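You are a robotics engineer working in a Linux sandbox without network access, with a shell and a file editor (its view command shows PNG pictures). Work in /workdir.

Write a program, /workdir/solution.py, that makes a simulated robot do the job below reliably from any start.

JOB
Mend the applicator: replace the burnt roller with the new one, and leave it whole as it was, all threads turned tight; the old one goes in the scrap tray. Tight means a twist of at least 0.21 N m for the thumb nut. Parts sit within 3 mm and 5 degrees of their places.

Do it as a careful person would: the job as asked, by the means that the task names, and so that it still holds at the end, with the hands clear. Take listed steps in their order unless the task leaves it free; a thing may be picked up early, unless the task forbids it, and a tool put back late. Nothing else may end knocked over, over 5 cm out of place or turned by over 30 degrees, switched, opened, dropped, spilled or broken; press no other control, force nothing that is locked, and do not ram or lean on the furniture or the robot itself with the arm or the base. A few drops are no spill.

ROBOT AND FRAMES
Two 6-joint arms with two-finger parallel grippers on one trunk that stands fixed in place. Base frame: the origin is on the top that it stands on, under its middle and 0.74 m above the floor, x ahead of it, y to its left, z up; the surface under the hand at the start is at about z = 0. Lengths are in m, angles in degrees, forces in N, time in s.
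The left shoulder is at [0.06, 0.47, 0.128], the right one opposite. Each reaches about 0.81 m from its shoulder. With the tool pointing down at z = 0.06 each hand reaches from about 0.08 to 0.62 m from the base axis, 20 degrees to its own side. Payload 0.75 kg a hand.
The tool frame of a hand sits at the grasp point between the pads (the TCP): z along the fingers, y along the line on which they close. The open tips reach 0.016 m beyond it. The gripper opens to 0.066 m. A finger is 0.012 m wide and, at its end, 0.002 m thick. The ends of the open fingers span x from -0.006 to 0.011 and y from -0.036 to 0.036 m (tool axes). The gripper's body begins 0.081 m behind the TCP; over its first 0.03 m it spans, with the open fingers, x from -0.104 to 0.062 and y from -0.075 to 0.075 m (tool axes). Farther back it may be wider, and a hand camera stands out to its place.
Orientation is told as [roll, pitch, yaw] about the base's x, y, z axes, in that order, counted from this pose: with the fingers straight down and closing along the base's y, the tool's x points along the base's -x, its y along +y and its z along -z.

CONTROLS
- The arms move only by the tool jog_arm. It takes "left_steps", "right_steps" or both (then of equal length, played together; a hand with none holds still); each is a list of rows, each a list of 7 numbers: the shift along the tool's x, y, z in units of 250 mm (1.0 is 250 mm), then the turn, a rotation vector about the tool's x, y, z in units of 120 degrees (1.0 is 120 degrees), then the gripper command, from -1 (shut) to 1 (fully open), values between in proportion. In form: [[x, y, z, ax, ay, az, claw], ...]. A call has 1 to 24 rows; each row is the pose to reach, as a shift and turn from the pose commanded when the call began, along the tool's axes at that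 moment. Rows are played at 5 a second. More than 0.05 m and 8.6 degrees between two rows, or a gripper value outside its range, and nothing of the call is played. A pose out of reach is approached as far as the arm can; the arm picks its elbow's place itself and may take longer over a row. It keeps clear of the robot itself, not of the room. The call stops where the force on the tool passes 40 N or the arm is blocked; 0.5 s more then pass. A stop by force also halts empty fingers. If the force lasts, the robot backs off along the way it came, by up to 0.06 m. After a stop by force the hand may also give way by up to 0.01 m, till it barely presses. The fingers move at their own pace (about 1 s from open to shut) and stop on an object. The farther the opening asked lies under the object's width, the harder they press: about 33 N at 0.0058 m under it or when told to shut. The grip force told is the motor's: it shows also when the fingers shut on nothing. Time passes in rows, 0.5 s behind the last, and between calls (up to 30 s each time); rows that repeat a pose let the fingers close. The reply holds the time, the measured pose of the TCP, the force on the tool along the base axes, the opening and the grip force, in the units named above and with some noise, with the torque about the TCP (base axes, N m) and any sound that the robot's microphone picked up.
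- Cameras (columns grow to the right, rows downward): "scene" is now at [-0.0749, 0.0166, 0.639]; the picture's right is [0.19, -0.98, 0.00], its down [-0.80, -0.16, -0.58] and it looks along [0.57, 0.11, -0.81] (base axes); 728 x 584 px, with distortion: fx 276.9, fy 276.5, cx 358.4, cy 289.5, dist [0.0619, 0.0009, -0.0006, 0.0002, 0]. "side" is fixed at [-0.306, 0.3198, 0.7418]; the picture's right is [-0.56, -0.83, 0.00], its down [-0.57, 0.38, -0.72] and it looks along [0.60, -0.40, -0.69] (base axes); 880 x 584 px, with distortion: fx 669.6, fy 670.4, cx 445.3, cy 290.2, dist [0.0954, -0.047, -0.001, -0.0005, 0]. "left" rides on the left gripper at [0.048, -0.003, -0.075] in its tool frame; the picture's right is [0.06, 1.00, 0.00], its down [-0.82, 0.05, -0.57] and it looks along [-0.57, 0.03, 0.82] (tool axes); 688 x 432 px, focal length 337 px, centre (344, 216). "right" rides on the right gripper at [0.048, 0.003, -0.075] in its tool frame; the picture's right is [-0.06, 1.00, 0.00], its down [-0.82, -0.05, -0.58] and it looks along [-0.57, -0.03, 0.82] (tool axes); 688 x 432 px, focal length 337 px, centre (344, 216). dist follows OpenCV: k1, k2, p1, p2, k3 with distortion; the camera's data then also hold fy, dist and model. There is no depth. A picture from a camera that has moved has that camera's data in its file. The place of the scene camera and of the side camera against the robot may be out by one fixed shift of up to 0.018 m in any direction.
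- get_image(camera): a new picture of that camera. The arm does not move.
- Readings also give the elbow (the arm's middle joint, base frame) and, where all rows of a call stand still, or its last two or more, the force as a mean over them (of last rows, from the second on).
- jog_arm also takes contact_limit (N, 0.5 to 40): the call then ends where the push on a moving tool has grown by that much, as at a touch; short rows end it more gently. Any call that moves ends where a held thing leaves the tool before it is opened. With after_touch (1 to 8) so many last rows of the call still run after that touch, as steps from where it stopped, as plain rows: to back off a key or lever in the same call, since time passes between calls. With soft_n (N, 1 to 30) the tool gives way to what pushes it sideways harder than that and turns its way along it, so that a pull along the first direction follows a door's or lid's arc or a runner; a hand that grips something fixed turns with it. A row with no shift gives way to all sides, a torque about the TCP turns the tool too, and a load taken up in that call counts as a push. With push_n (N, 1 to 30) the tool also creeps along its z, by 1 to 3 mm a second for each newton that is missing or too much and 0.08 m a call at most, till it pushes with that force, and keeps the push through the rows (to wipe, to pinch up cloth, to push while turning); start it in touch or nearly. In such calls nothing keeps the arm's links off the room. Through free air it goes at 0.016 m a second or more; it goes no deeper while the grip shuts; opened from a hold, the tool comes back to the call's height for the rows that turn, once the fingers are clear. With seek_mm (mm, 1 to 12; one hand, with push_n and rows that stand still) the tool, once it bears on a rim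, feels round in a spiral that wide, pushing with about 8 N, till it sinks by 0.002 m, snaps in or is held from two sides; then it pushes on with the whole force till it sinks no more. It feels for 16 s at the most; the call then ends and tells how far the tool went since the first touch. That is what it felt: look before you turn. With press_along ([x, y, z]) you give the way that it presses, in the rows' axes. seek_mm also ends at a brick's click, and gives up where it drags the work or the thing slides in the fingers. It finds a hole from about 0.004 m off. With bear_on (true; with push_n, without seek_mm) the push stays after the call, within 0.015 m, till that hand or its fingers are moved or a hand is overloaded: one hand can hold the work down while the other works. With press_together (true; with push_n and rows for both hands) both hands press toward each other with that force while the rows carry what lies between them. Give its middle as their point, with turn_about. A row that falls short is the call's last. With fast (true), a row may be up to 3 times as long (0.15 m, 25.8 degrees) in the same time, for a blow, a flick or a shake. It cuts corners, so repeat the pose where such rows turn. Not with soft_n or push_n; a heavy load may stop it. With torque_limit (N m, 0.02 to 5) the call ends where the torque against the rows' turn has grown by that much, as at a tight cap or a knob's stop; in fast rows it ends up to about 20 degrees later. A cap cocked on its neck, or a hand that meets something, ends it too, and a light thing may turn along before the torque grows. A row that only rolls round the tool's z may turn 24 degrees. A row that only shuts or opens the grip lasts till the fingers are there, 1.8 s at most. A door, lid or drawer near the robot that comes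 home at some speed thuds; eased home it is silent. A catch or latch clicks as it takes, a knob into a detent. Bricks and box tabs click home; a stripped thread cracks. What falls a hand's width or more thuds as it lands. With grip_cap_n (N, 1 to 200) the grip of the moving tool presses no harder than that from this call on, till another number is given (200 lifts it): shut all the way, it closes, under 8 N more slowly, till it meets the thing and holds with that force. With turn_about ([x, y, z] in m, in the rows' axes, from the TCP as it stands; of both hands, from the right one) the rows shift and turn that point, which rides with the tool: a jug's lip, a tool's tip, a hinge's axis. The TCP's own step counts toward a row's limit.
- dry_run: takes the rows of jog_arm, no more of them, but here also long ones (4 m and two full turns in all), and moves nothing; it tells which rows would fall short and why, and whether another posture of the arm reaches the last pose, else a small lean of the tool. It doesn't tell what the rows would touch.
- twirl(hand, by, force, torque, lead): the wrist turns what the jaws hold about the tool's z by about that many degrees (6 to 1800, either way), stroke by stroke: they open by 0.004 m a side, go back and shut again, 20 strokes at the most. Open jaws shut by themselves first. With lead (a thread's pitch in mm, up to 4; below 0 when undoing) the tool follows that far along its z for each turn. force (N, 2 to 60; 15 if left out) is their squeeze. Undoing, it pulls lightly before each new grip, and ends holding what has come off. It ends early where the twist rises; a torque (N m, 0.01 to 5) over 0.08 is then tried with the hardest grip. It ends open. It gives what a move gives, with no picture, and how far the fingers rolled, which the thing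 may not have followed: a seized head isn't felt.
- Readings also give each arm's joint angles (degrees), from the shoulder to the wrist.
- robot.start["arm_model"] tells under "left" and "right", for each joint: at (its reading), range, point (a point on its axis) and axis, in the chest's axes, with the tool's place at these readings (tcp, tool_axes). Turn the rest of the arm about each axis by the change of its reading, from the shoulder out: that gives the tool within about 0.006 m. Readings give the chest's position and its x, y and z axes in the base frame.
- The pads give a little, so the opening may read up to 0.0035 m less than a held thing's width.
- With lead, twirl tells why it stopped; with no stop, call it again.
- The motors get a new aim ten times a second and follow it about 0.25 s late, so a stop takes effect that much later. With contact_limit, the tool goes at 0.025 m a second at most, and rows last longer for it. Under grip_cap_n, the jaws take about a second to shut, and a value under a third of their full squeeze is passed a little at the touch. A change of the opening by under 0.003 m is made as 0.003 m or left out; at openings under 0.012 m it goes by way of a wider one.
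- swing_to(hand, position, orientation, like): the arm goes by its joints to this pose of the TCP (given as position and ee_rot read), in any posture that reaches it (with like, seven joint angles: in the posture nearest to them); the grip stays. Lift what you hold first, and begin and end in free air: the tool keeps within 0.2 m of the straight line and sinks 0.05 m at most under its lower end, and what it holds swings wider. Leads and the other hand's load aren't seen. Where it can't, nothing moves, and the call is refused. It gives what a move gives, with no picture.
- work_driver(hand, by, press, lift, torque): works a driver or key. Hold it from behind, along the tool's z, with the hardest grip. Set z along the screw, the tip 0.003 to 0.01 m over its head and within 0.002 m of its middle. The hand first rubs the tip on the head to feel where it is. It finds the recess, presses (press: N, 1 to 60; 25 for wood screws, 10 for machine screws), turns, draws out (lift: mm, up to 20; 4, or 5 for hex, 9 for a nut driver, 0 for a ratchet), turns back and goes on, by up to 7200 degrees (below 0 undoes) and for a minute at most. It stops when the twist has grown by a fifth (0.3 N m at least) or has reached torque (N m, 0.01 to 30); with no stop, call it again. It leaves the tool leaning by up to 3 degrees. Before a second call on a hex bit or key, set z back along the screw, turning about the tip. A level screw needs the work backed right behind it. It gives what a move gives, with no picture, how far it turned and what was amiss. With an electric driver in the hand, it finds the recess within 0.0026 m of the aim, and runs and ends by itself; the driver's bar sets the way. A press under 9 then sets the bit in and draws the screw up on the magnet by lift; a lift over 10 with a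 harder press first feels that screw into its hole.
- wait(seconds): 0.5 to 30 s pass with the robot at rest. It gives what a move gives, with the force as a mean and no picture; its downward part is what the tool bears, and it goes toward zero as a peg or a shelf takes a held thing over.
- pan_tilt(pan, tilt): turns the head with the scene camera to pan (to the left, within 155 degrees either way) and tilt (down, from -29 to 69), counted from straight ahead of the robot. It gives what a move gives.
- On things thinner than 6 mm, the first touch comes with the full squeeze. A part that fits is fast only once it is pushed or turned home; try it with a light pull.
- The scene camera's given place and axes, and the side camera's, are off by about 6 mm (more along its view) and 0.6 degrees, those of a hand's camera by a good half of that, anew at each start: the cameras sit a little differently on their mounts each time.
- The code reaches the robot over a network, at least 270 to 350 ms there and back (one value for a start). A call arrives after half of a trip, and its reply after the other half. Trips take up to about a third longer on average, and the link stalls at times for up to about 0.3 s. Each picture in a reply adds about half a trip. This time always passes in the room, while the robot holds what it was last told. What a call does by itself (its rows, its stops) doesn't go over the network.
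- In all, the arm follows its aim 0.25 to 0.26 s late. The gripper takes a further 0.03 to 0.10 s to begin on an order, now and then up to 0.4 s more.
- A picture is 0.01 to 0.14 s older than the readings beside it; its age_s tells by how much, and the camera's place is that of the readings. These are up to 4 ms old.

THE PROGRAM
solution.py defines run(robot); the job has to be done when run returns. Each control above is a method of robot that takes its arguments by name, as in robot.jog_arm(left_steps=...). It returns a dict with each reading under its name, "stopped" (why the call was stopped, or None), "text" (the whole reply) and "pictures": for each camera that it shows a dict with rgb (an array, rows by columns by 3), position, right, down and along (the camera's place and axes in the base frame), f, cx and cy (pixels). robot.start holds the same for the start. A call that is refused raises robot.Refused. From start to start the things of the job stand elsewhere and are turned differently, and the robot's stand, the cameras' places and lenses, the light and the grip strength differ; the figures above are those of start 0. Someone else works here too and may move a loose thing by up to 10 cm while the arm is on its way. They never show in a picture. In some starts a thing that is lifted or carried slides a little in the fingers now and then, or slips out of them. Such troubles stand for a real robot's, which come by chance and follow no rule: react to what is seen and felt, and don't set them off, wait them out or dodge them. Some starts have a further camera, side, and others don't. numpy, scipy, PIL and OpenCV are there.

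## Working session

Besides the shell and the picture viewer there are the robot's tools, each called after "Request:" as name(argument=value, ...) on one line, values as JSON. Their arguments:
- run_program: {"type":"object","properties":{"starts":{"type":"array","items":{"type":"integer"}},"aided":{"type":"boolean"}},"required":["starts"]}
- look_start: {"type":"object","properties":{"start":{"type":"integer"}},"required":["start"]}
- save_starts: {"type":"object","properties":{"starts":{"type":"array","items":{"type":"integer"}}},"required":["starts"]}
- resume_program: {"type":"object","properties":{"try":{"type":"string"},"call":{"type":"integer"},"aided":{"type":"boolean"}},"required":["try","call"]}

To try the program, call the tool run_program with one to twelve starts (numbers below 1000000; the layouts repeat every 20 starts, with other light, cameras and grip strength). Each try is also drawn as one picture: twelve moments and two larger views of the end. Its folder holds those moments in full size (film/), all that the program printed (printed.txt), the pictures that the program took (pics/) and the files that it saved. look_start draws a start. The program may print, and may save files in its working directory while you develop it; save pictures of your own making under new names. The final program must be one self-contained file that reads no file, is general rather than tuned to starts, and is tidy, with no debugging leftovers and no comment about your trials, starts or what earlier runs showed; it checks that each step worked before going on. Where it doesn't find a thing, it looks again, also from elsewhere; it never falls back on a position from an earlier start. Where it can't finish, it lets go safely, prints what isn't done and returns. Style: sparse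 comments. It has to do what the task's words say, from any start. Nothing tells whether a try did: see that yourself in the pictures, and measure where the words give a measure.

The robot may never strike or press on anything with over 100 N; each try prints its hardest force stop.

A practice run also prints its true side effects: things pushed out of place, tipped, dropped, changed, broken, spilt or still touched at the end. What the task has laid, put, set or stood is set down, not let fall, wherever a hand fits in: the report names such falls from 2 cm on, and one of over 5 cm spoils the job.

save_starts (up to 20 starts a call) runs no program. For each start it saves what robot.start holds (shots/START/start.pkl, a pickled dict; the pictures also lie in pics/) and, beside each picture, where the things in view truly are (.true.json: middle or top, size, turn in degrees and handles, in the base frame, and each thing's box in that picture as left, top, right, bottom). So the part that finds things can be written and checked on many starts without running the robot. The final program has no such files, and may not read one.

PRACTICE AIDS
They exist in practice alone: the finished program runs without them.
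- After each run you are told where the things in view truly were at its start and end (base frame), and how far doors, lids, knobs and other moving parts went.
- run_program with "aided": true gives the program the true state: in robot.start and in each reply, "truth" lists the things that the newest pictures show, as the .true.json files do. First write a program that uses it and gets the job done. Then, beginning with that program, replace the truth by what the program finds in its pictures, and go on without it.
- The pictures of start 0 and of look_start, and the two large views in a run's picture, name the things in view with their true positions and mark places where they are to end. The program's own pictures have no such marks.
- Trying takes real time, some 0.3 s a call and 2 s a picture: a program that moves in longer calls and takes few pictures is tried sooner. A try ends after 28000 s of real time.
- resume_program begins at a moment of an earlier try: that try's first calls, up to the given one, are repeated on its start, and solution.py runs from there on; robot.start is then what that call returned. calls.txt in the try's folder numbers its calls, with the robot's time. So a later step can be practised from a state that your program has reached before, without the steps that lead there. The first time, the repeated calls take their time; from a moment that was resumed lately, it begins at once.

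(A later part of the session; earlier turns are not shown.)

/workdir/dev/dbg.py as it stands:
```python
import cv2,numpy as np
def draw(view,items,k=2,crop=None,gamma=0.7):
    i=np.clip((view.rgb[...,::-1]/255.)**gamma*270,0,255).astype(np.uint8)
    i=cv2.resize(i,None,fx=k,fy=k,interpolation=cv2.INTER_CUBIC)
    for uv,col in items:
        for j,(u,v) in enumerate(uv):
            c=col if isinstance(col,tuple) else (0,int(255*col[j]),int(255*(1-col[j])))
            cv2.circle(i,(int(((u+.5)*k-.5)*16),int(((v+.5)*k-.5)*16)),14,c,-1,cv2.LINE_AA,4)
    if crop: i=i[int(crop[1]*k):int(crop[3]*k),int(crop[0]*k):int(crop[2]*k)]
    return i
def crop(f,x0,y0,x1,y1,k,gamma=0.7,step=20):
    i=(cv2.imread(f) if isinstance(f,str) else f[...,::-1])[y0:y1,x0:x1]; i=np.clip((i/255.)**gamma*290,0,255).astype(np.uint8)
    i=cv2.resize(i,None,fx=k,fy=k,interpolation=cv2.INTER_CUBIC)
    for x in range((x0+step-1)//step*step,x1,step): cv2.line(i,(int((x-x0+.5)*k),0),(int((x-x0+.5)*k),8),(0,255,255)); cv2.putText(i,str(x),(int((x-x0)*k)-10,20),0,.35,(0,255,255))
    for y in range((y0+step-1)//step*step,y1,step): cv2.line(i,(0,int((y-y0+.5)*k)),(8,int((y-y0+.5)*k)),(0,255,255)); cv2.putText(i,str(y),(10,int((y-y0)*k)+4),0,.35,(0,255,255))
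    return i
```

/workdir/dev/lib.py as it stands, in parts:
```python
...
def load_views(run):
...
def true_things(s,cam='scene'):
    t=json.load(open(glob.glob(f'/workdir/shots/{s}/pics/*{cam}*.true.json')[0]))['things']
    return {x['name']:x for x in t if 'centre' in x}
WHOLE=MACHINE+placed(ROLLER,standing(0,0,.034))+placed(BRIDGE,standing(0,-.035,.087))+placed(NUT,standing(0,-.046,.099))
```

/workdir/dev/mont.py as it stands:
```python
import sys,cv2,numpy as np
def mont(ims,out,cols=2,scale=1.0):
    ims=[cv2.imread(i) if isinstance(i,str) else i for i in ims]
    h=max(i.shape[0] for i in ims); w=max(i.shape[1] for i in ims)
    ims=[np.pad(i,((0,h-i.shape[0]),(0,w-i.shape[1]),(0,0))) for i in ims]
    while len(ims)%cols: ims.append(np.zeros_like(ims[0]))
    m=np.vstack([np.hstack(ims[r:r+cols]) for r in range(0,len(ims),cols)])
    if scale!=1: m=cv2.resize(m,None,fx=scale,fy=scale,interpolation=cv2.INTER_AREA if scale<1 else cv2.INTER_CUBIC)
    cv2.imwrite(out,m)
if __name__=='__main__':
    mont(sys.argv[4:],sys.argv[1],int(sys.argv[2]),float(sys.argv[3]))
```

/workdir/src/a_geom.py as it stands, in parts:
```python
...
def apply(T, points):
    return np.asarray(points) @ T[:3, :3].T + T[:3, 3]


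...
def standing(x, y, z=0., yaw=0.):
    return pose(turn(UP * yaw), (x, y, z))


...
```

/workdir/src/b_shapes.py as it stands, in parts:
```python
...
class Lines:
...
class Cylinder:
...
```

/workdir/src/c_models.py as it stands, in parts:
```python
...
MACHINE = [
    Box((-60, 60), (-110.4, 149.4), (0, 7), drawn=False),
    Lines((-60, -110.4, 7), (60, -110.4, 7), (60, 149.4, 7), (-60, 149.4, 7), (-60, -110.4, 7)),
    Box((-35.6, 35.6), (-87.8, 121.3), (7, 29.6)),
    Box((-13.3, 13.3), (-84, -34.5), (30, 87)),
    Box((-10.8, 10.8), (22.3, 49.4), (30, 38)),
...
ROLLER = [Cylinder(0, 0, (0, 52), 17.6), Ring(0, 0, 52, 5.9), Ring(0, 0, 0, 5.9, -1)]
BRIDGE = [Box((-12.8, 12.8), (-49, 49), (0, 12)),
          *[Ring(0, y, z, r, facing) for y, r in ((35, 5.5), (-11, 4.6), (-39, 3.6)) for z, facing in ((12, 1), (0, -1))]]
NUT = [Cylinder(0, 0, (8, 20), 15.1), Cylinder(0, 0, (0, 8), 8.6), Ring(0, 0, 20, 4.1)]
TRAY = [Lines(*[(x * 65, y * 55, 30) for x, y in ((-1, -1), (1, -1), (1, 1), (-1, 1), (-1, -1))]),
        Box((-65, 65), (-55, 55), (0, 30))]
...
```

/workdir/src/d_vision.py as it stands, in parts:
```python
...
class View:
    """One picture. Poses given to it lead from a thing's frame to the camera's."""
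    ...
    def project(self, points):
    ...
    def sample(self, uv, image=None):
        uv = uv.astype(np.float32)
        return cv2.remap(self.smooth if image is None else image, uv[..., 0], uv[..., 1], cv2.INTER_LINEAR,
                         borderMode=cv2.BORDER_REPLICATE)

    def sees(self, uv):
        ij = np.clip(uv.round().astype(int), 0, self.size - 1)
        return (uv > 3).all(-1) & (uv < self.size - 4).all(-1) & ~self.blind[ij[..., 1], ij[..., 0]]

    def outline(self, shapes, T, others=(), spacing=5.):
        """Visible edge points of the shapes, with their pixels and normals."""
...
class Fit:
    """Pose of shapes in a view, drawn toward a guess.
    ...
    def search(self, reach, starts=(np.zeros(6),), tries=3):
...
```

View /workdir/dev/m.png

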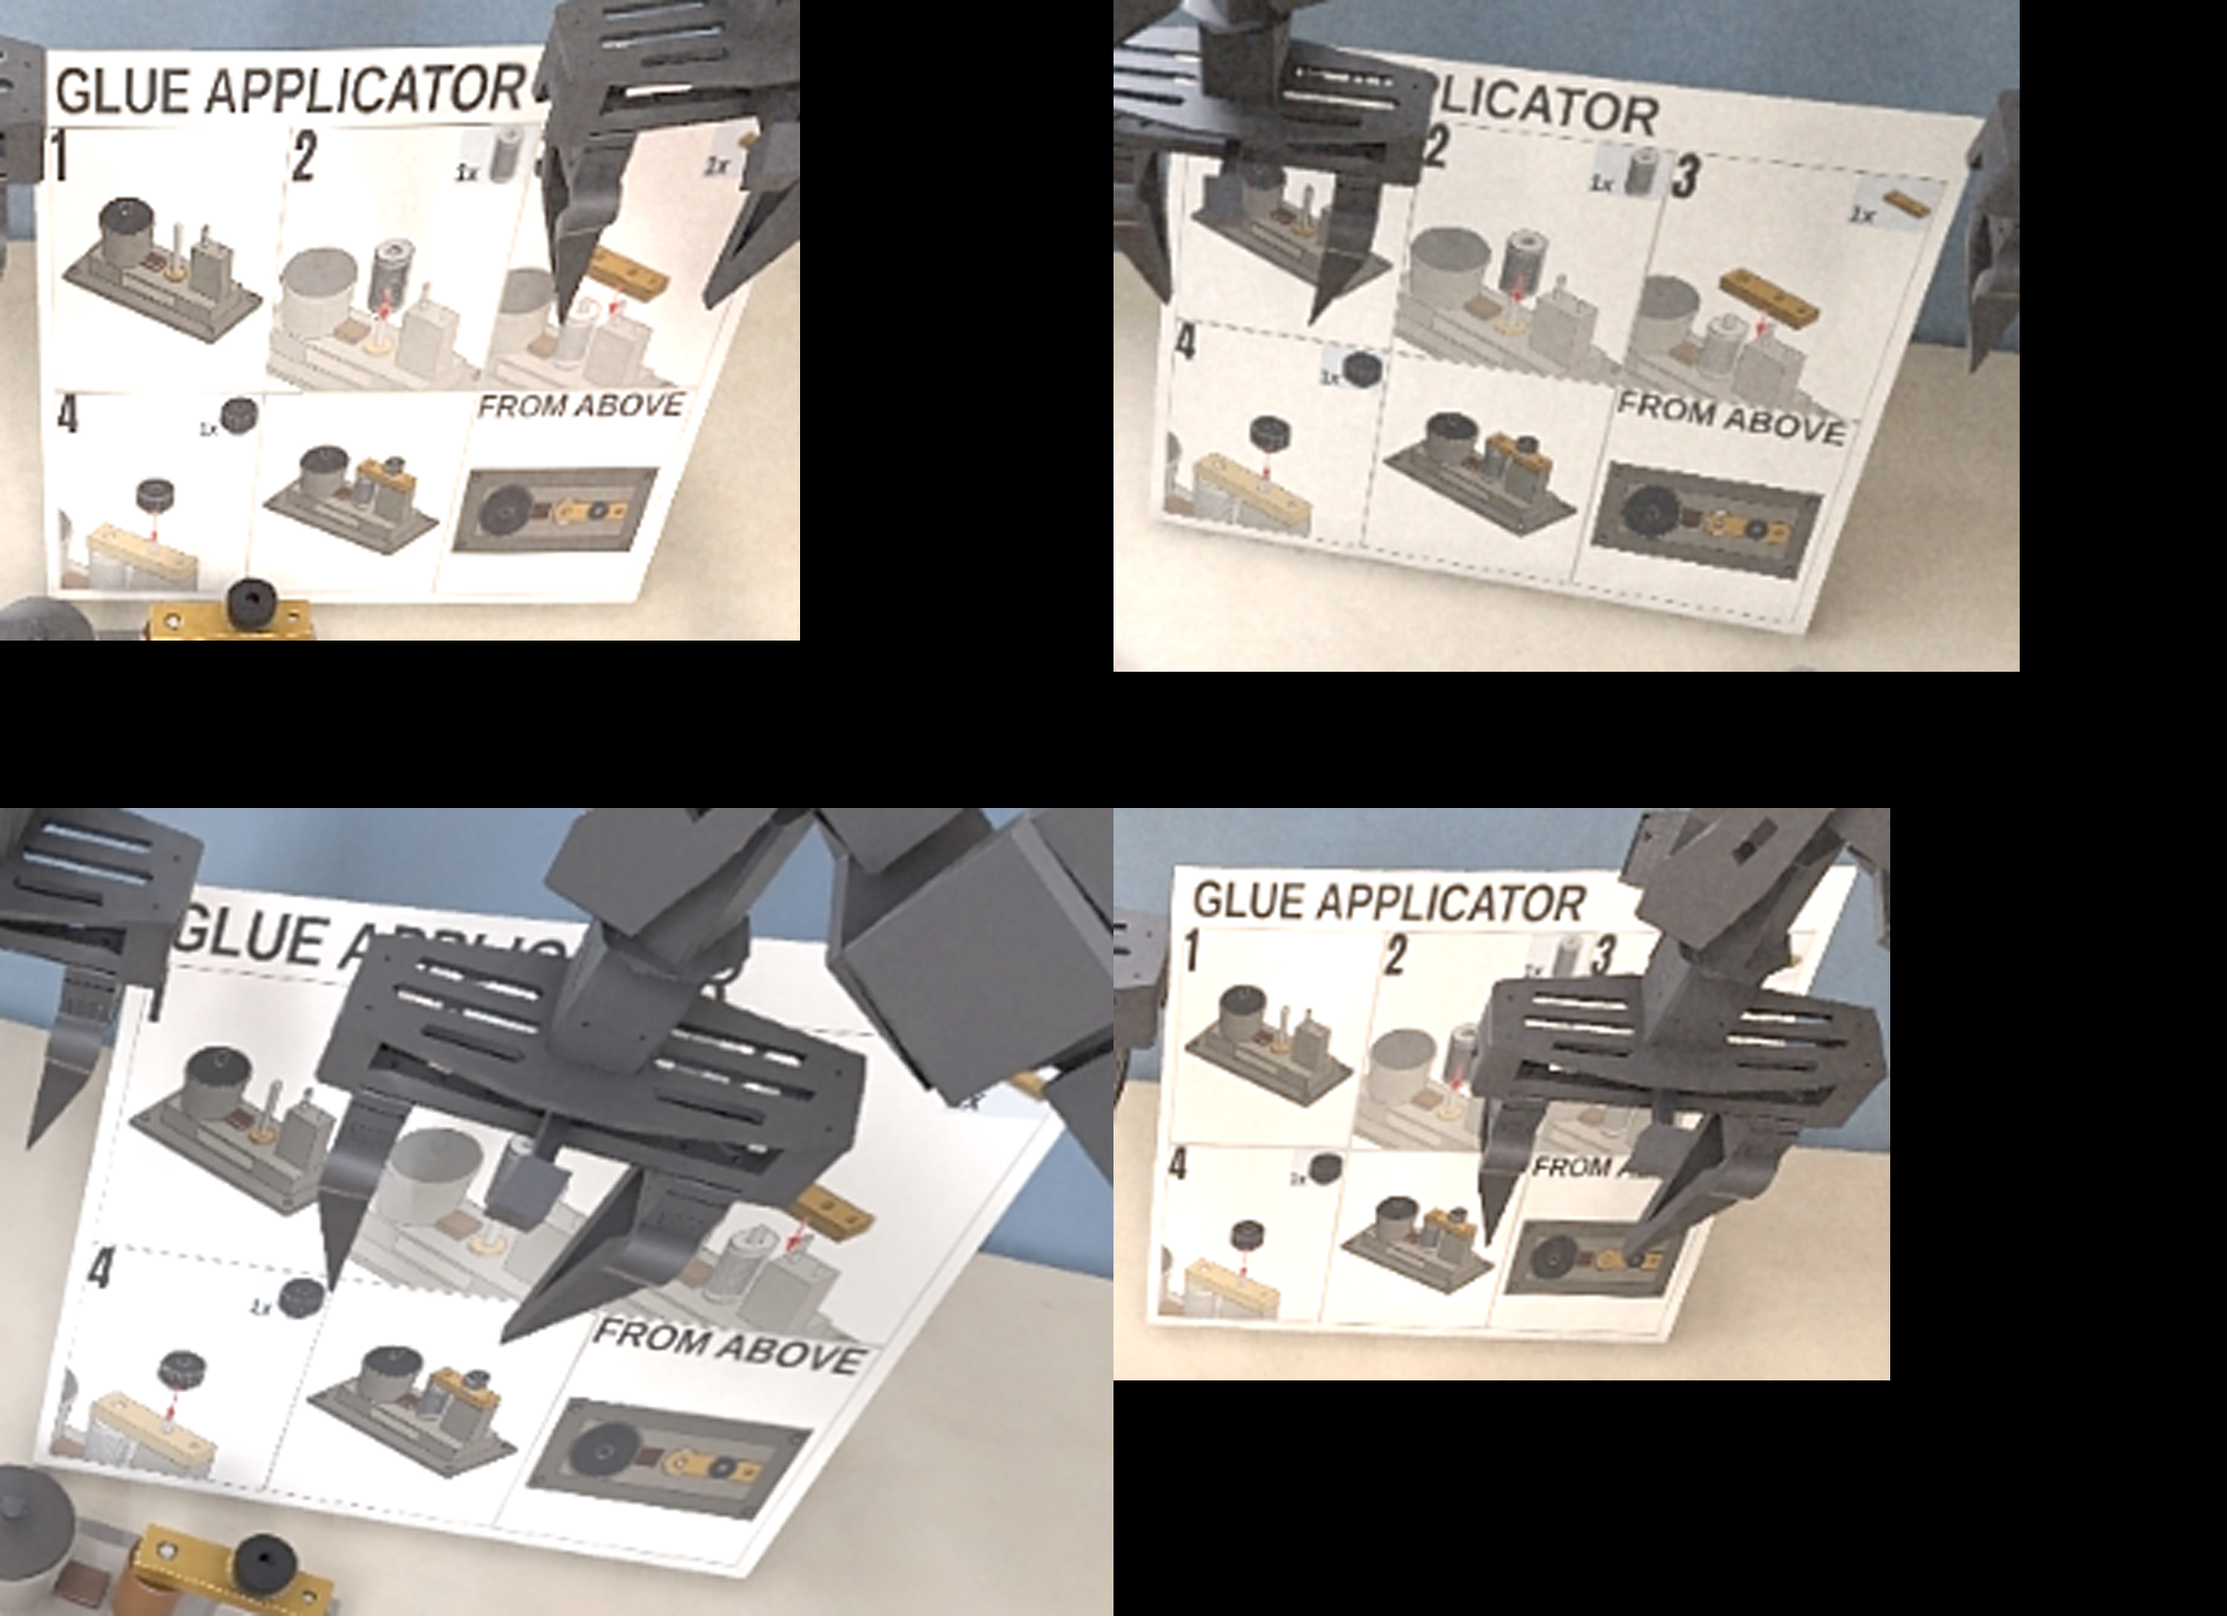

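```bash
cd /workdir/dev; python3 - <<'E'
from lib import *
ims=[]
LEAF=[Lines((-210,-96.5,0),(210,-96.5,0),(210,56,265),(-210,56,265),(-210,-96.5,0))]
for s in (1,3,9,13):
    st=pickle.load(open(f'../shots/{s}/start.pkl','rb'))
    v=View(st['pictures']['side']); tr=true_things(s,'side')
    c=tr['burnt roller']['centre']
    f=Fit(v,WHOLE,inv(v.camera)@standing(c[0],c[1]),(10,10,10,.6,.6,.6)).search(30)
    v.camera=standing(c[0],c[1])@inv(f.T)
    t=tr['applicator leaflet']; T=standing(*t['centre'][:2],0,t['yaw'])
    items=[(v.outline(LEAF,inv(v.camera)@T)[1],(0,0,255))]
    t=tr['scrap tray']; T=standing(*t['centre'][:2],0,t['yaw'])
    items+=[(v.outline(TRAY,inv(v.camera)@T)[1],(0,255,0))]
    items+=[(v.outline([Cylinder(-10,0,(0,40),55),Cylinder(-10,0,(40,200),20)],inv(v.camera))[1],(0,255,255))]
    ims.append(draw(v,items,k=1.3))
mont(ims,'m.png',2)
E
```

```text
(no output)
```

View /workdir/dev/m.png

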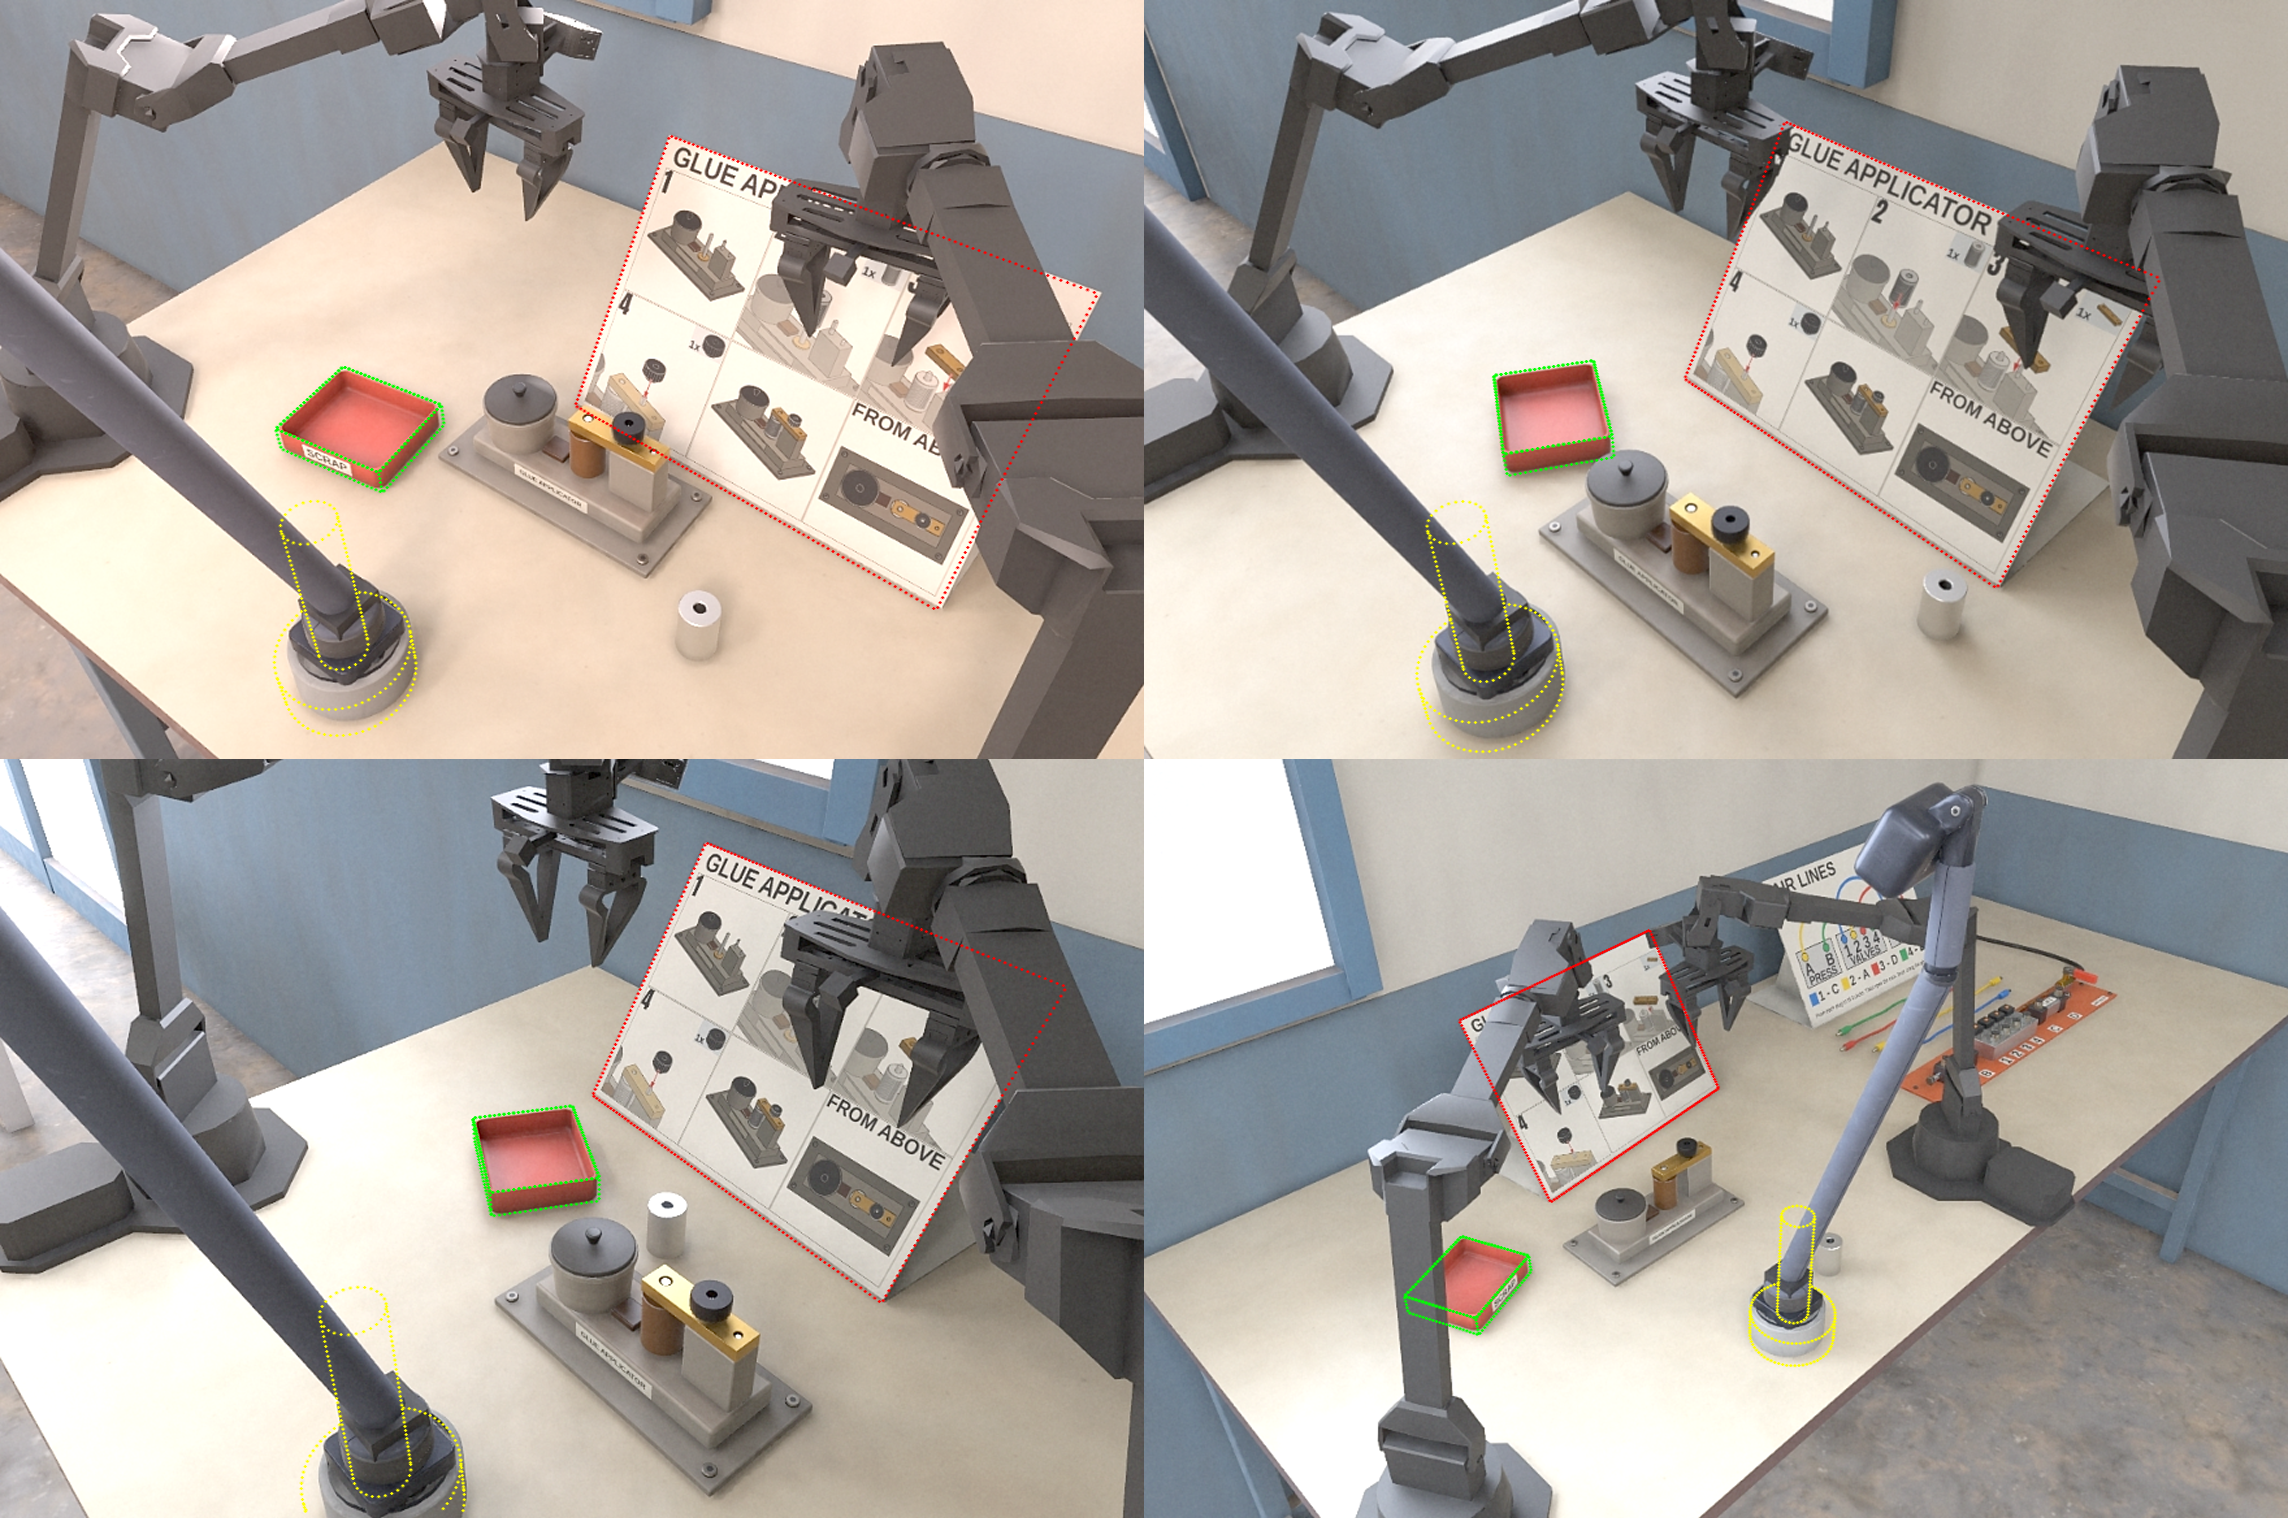

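```bash
cd /workdir/dev; cat > t_tint.py <<'E'
from lib import *
def table_colour(v):
    g=np.array([(x,y,0) for x in np.arange(.05,.42,.02) for y in np.arange(-.35,.36,.02)])
    s=apply(inv(v.camera),g); uv=v.project(s); uv=uv[(s[:,2]>.03)&v.sees(uv)]
    c=v.sample(uv[None])[0]; b=c.mean(1)
    return np.median(c[b>np.percentile(b,40)],0)
def tint(v,f):
    m=f.points.mean(0); uv=v.project(apply(f.T,m+(f.points-m)*.65)); uv=uv[v.sees(uv)]
    r,g,b=np.log((np.median(v.sample(uv[None])[0],0)+3)/table_colour(v))
    return np.array([g,r-g,g-b])
P={'burnt roller':ROLLER,'new roller':ROLLER,'bearing bridge':BRIDGE,'thumb nut':NUT,'scrap tray':TRAY}
def tp(t):
    return standing(*t['centre'][:2],t['foot_top_z'][0],t['yaw']+(90 if t['name']=='bearing bridge' else 0))
if __name__=='__main__':
  out={k:[] for k in P}
  for cam in ('scene','side'):
    out={k:[] for k in P}
    for s in range(20):
        st=pickle.load(open(f'../shots/{s}/start.pkl','rb'))
        if cam not in st['pictures']: continue
        v=View(st['pictures'][cam]); tr=true_things(s,cam); c=tr['burnt roller']['centre']
        f=Fit(v,WHOLE,inv(v.camera)@standing(c[0],c[1]),(10,10,3,.3,.3,.3)).search(30)
        v.camera=standing(c[0],c[1])@inv(f.T)
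        for k in P:
            if k not in tr: continue
            oth=[(MACHINE,f.T)]+([(BRIDGE,inv(v.camera)@tp(tr['bearing bridge']))] if k=='burnt roller' else [])
            g=Fit(v,P[k],inv(v.camera)@tp(tr[k]),(3,3,1,.3,.3,2),others=oth).search(3 if k not in('new roller','scrap tray') else 8)
            if g.count: out[k].append(np.r_[tint(v,g),g.quality,g.count])
    for k in P: print(cam,k,len(out[k]),'\n',np.percentile(out[k],[0,10,50,90,100],axis=0).round(2).T.tolist())
  out={k:[] for k in P}
  for run in ('015_start2','015_start4','015_start16'):
    for v in load_views(run):
        if not hasattr(v,'q'): continue
        tr={t['name']:t for t in v.truth if 'centre' in t}
        for k in P:
            if k not in tr or tr[k]['tilt']>3: continue
            g=Fit(v,P[k],inv(v.camera)@tp(tr[k]),(3,3,3,1,1,2)).search(25)
            if g.count>60 and g.quality>.35: out[k].append(np.r_[tint(v,g),g.quality,g.count])
  for k in P:
    if out[k]: print('hand',k,len(out[k]),'\n',np.percentile(out[k],[0,10,50,90,100],axis=0).round(2).T.tolist())
E
python3 t_tint.py; python3 - <<'E'
import pickle
st=pickle.load(open('/workdir/shots/0/start.pkl','rb')); print(st['arm_model']['right']); print(st.keys())
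E
```

```text
scene burnt roller 20 
 [[-1.25, -1.21, -1.13, -1.07, -1.06], [0.27, 0.3, 0.33, 0.35, 0.37], [0.28, 0.3, 0.33, 0.36, 0.37], [0.6, 0.63, 0.71, 0.77, 0.8], [16.0, 16.9, 18.0, 22.0, 23.0]]
scene new roller 20 
 [[-0.46, -0.41, -0.29, -0.23, 0.16], [-0.14, -0.06, -0.04, -0.01, 0.0], [-0.15, -0.13, -0.08, -0.03, -0.0], [0.47, 0.48, 0.56, 0.71, 0.81], [31.0, 33.0, 33.5, 40.0, 41.0]]
scene bearing bridge 20 
 [[-0.9, -0.87, -0.78, -0.71, -0.7], [0.18, 0.21, 0.23, 0.24, 0.26], [0.42, 0.53, 0.57, 0.62, 0.68], [0.4, 0.47, 0.52, 0.59, 0.64], [62.0, 62.0, 68.0, 79.0, 81.0]]
scene thumb nut 20 
 [[-1.91, -1.87, -1.78, -1.73, -1.68], [-0.09, -0.07, -0.01, 0.05, 0.06], [-0.15, -0.13, -0.08, -0.03, -0.0], [0.68, 0.7, 0.76, 0.84, 0.88], [29.0, 29.0, 29.0, 32.0, 32.0]]
scene scrap tray 20 
 [[-0.97, -0.91, -0.86, -0.56, -0.46], [0.43, 0.52, 0.73, 0.75, 0.82], [-0.14, -0.1, -0.05, -0.02, -0.0], [0.57, 0.6, 0.66, 0.72, 0.82], [86.0, 95.5, 116.0, 139.0, 144.0]]
side burnt roller 20 
 [[-1.27, -1.2, -1.13, -0.94, -0.92], [0.18, 0.24, 0.34, 0.38, 0.39], [0.15, 0.19, 0.36, 0.4, 0.46], [0.66, 0.69, 0.76, 0.84, 0.86], [21.0, 23.9, 30.5, 38.0, 39.0]]
side new roller 20 
 [[-0.37, -0.35, -0.27, -0.16, 0.01], [-0.09, -0.07, -0.02, 0.0, 0.01], [-0.15, -0.12, -0.04, 0.01, 0.01], [0.36, 0.48, 0.59, 0.75, 0.81], [53.0, 54.0, 60.0, 62.1, 68.0]]
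side bearing bridge 20 
 [[-1.39, -0.94, -0.75, -0.67, -0.65], [0.19, 0.2, 0.24, 0.28, 0.29], [0.36, 0.39, 0.63, 0.72, 0.76], [0.54, 0.56, 0.63, 0.7, 0.77], [92.0, 93.0, 99.0, 108.2, 114.0]]
side thumb nut 20 
 [[-1.97, -1.9, -1.72, -1.09, -0.84], [-0.11, -0.08, -0.05, 0.02, 0.08], [-0.22, -0.19, -0.15, -0.05, -0.0], [0.64, 0.68, 0.8, 0.9, 0.93], [41.0, 41.9, 45.0, 47.2, 50.0]]
side scrap tray 20 
 [[-1.21, -1.04, -0.9, -0.84, -0.65], [0.54, 0.69, 0.8, 0.87, 0.88], [-0.1, -0.08, -0.01, 0.02, 0.02], [0.32, 0.48, 0.62, 0.7, 0.71], [201.0, 206.9, 240.0, 240.0, 245.0]]
hand burnt roller 19 
 [[-1.08, -1.03, -0.59, -0.38, -0.35], [0.04, 0.12, 0.19, 0.27, 0.29], [-0.03, 0.01, 0.21, 0.59, 0.62], [0.37, 0.37, 0.53, 0.62, 0.63], [66.0, 83.2, 110.0, 137.6, 172.0]]
hand new roller 2 
 [[-0.21, -0.2, -0.15, -0.1, -0.09], [-0.08, -0.07, -0.05, -0.02, -0.02], [-0.09, -0.09, -0.08, -0.08, -0.08], [0.38, 0.39, 0.39, 0.39, 0.39], [71.0, 71.1, 71.5, 71.9, 72.0]]
hand bearing bridge 61 
 [[-1.54, -1.2, -0.48, -0.24, 0.04], [-0.06, 0.11, 0.18, 0.21, 0.23], [-0.1, 0.31, 0.55, 0.6, 0.68], [0.38, 0.51, 0.7, 0.83, 0.86], [63.0, 94.0, 193.0, 248.0, 324.0]]
hand thumb nut 39 
 [[-1.97, -1.92, -1.69, -1.49, -1.02], [-0.12, -0.08, -0.06, -0.04, -0.03], [-0.21, -0.2, -0.17, -0.14, -0.13], [0.5, 0.56, 0.62, 0.76, 0.8], [62.0, 72.8, 99.0, 135.6, 144.0]]
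hand scrap tray 28 
 [[-1.45, -1.4, -1.29, -1.02, -0.58], [0.6, 0.71, 0.86, 1.04, 1.08], [-0.12, -0.03, 0.09, 0.15, 0.18], [0.57, 0.61, 0.7, 0.78, 0.82], [74.0, 89.2, 142.0, 197.0, 205.0]]
{'at': [49.73, 4.78, 0.0, 76.11, 0.15, 99.79, 49.68], 'range': [[-175.0, 175.0], [-104.0, 70.0], [0.0, 0.0], [2.0, 178.0], [-175.0, 175.0], [-105.0, 126.0], [-175.0, 175.0]], 'point': [[0.06, -0.47, -0.048], [0.06, -0.47, 0.0], [0.06, -0.47, 0.0], [0.1145, -0.4057, 0.294], [0.2421, -0.255, 0.3257], [0.306, -0.1796, 0.3416], [0.305, -0.1804, 0.2368]], 'axis': [[0.0, 0.0, 1.0], [-0.763, 0.6464, 0.0], [0.0, 0.0, 0.0], [-0.763, 0.6464, 0.0], [0.6382, 0.7534, 0.1584], [-0.7633, 0.646, 0.0026], [-0.0095, -0.0072, -0.9999]], 'slides': [False, False, False, False, False, False, False], 'tcp': [0.3041, -0.1811, 0.1418], 'tool_axes': [[-1.0, -0.0005, 0.0087], [-0.0006, 1.0, -0.0072], [-0.0087, -0.0072, -0.9999]]}
dict_keys(['stopped', 'text', 'time', 'left_position', 'left_ee_rot', 'left_force', 'left_moment', 'left_grip_width', 'left_grasp_force', 'left_joint angles', 'left_elbow', 'right_position', 'right_ee_rot', 'right_force', 'right_moment', 'right_grip_width', 'right_grasp_force', 'right_joint angles', 'right_elbow', 'chest position', 'chest axes', 'head pan, tilt', 'pictures', 'arm_model'])
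```

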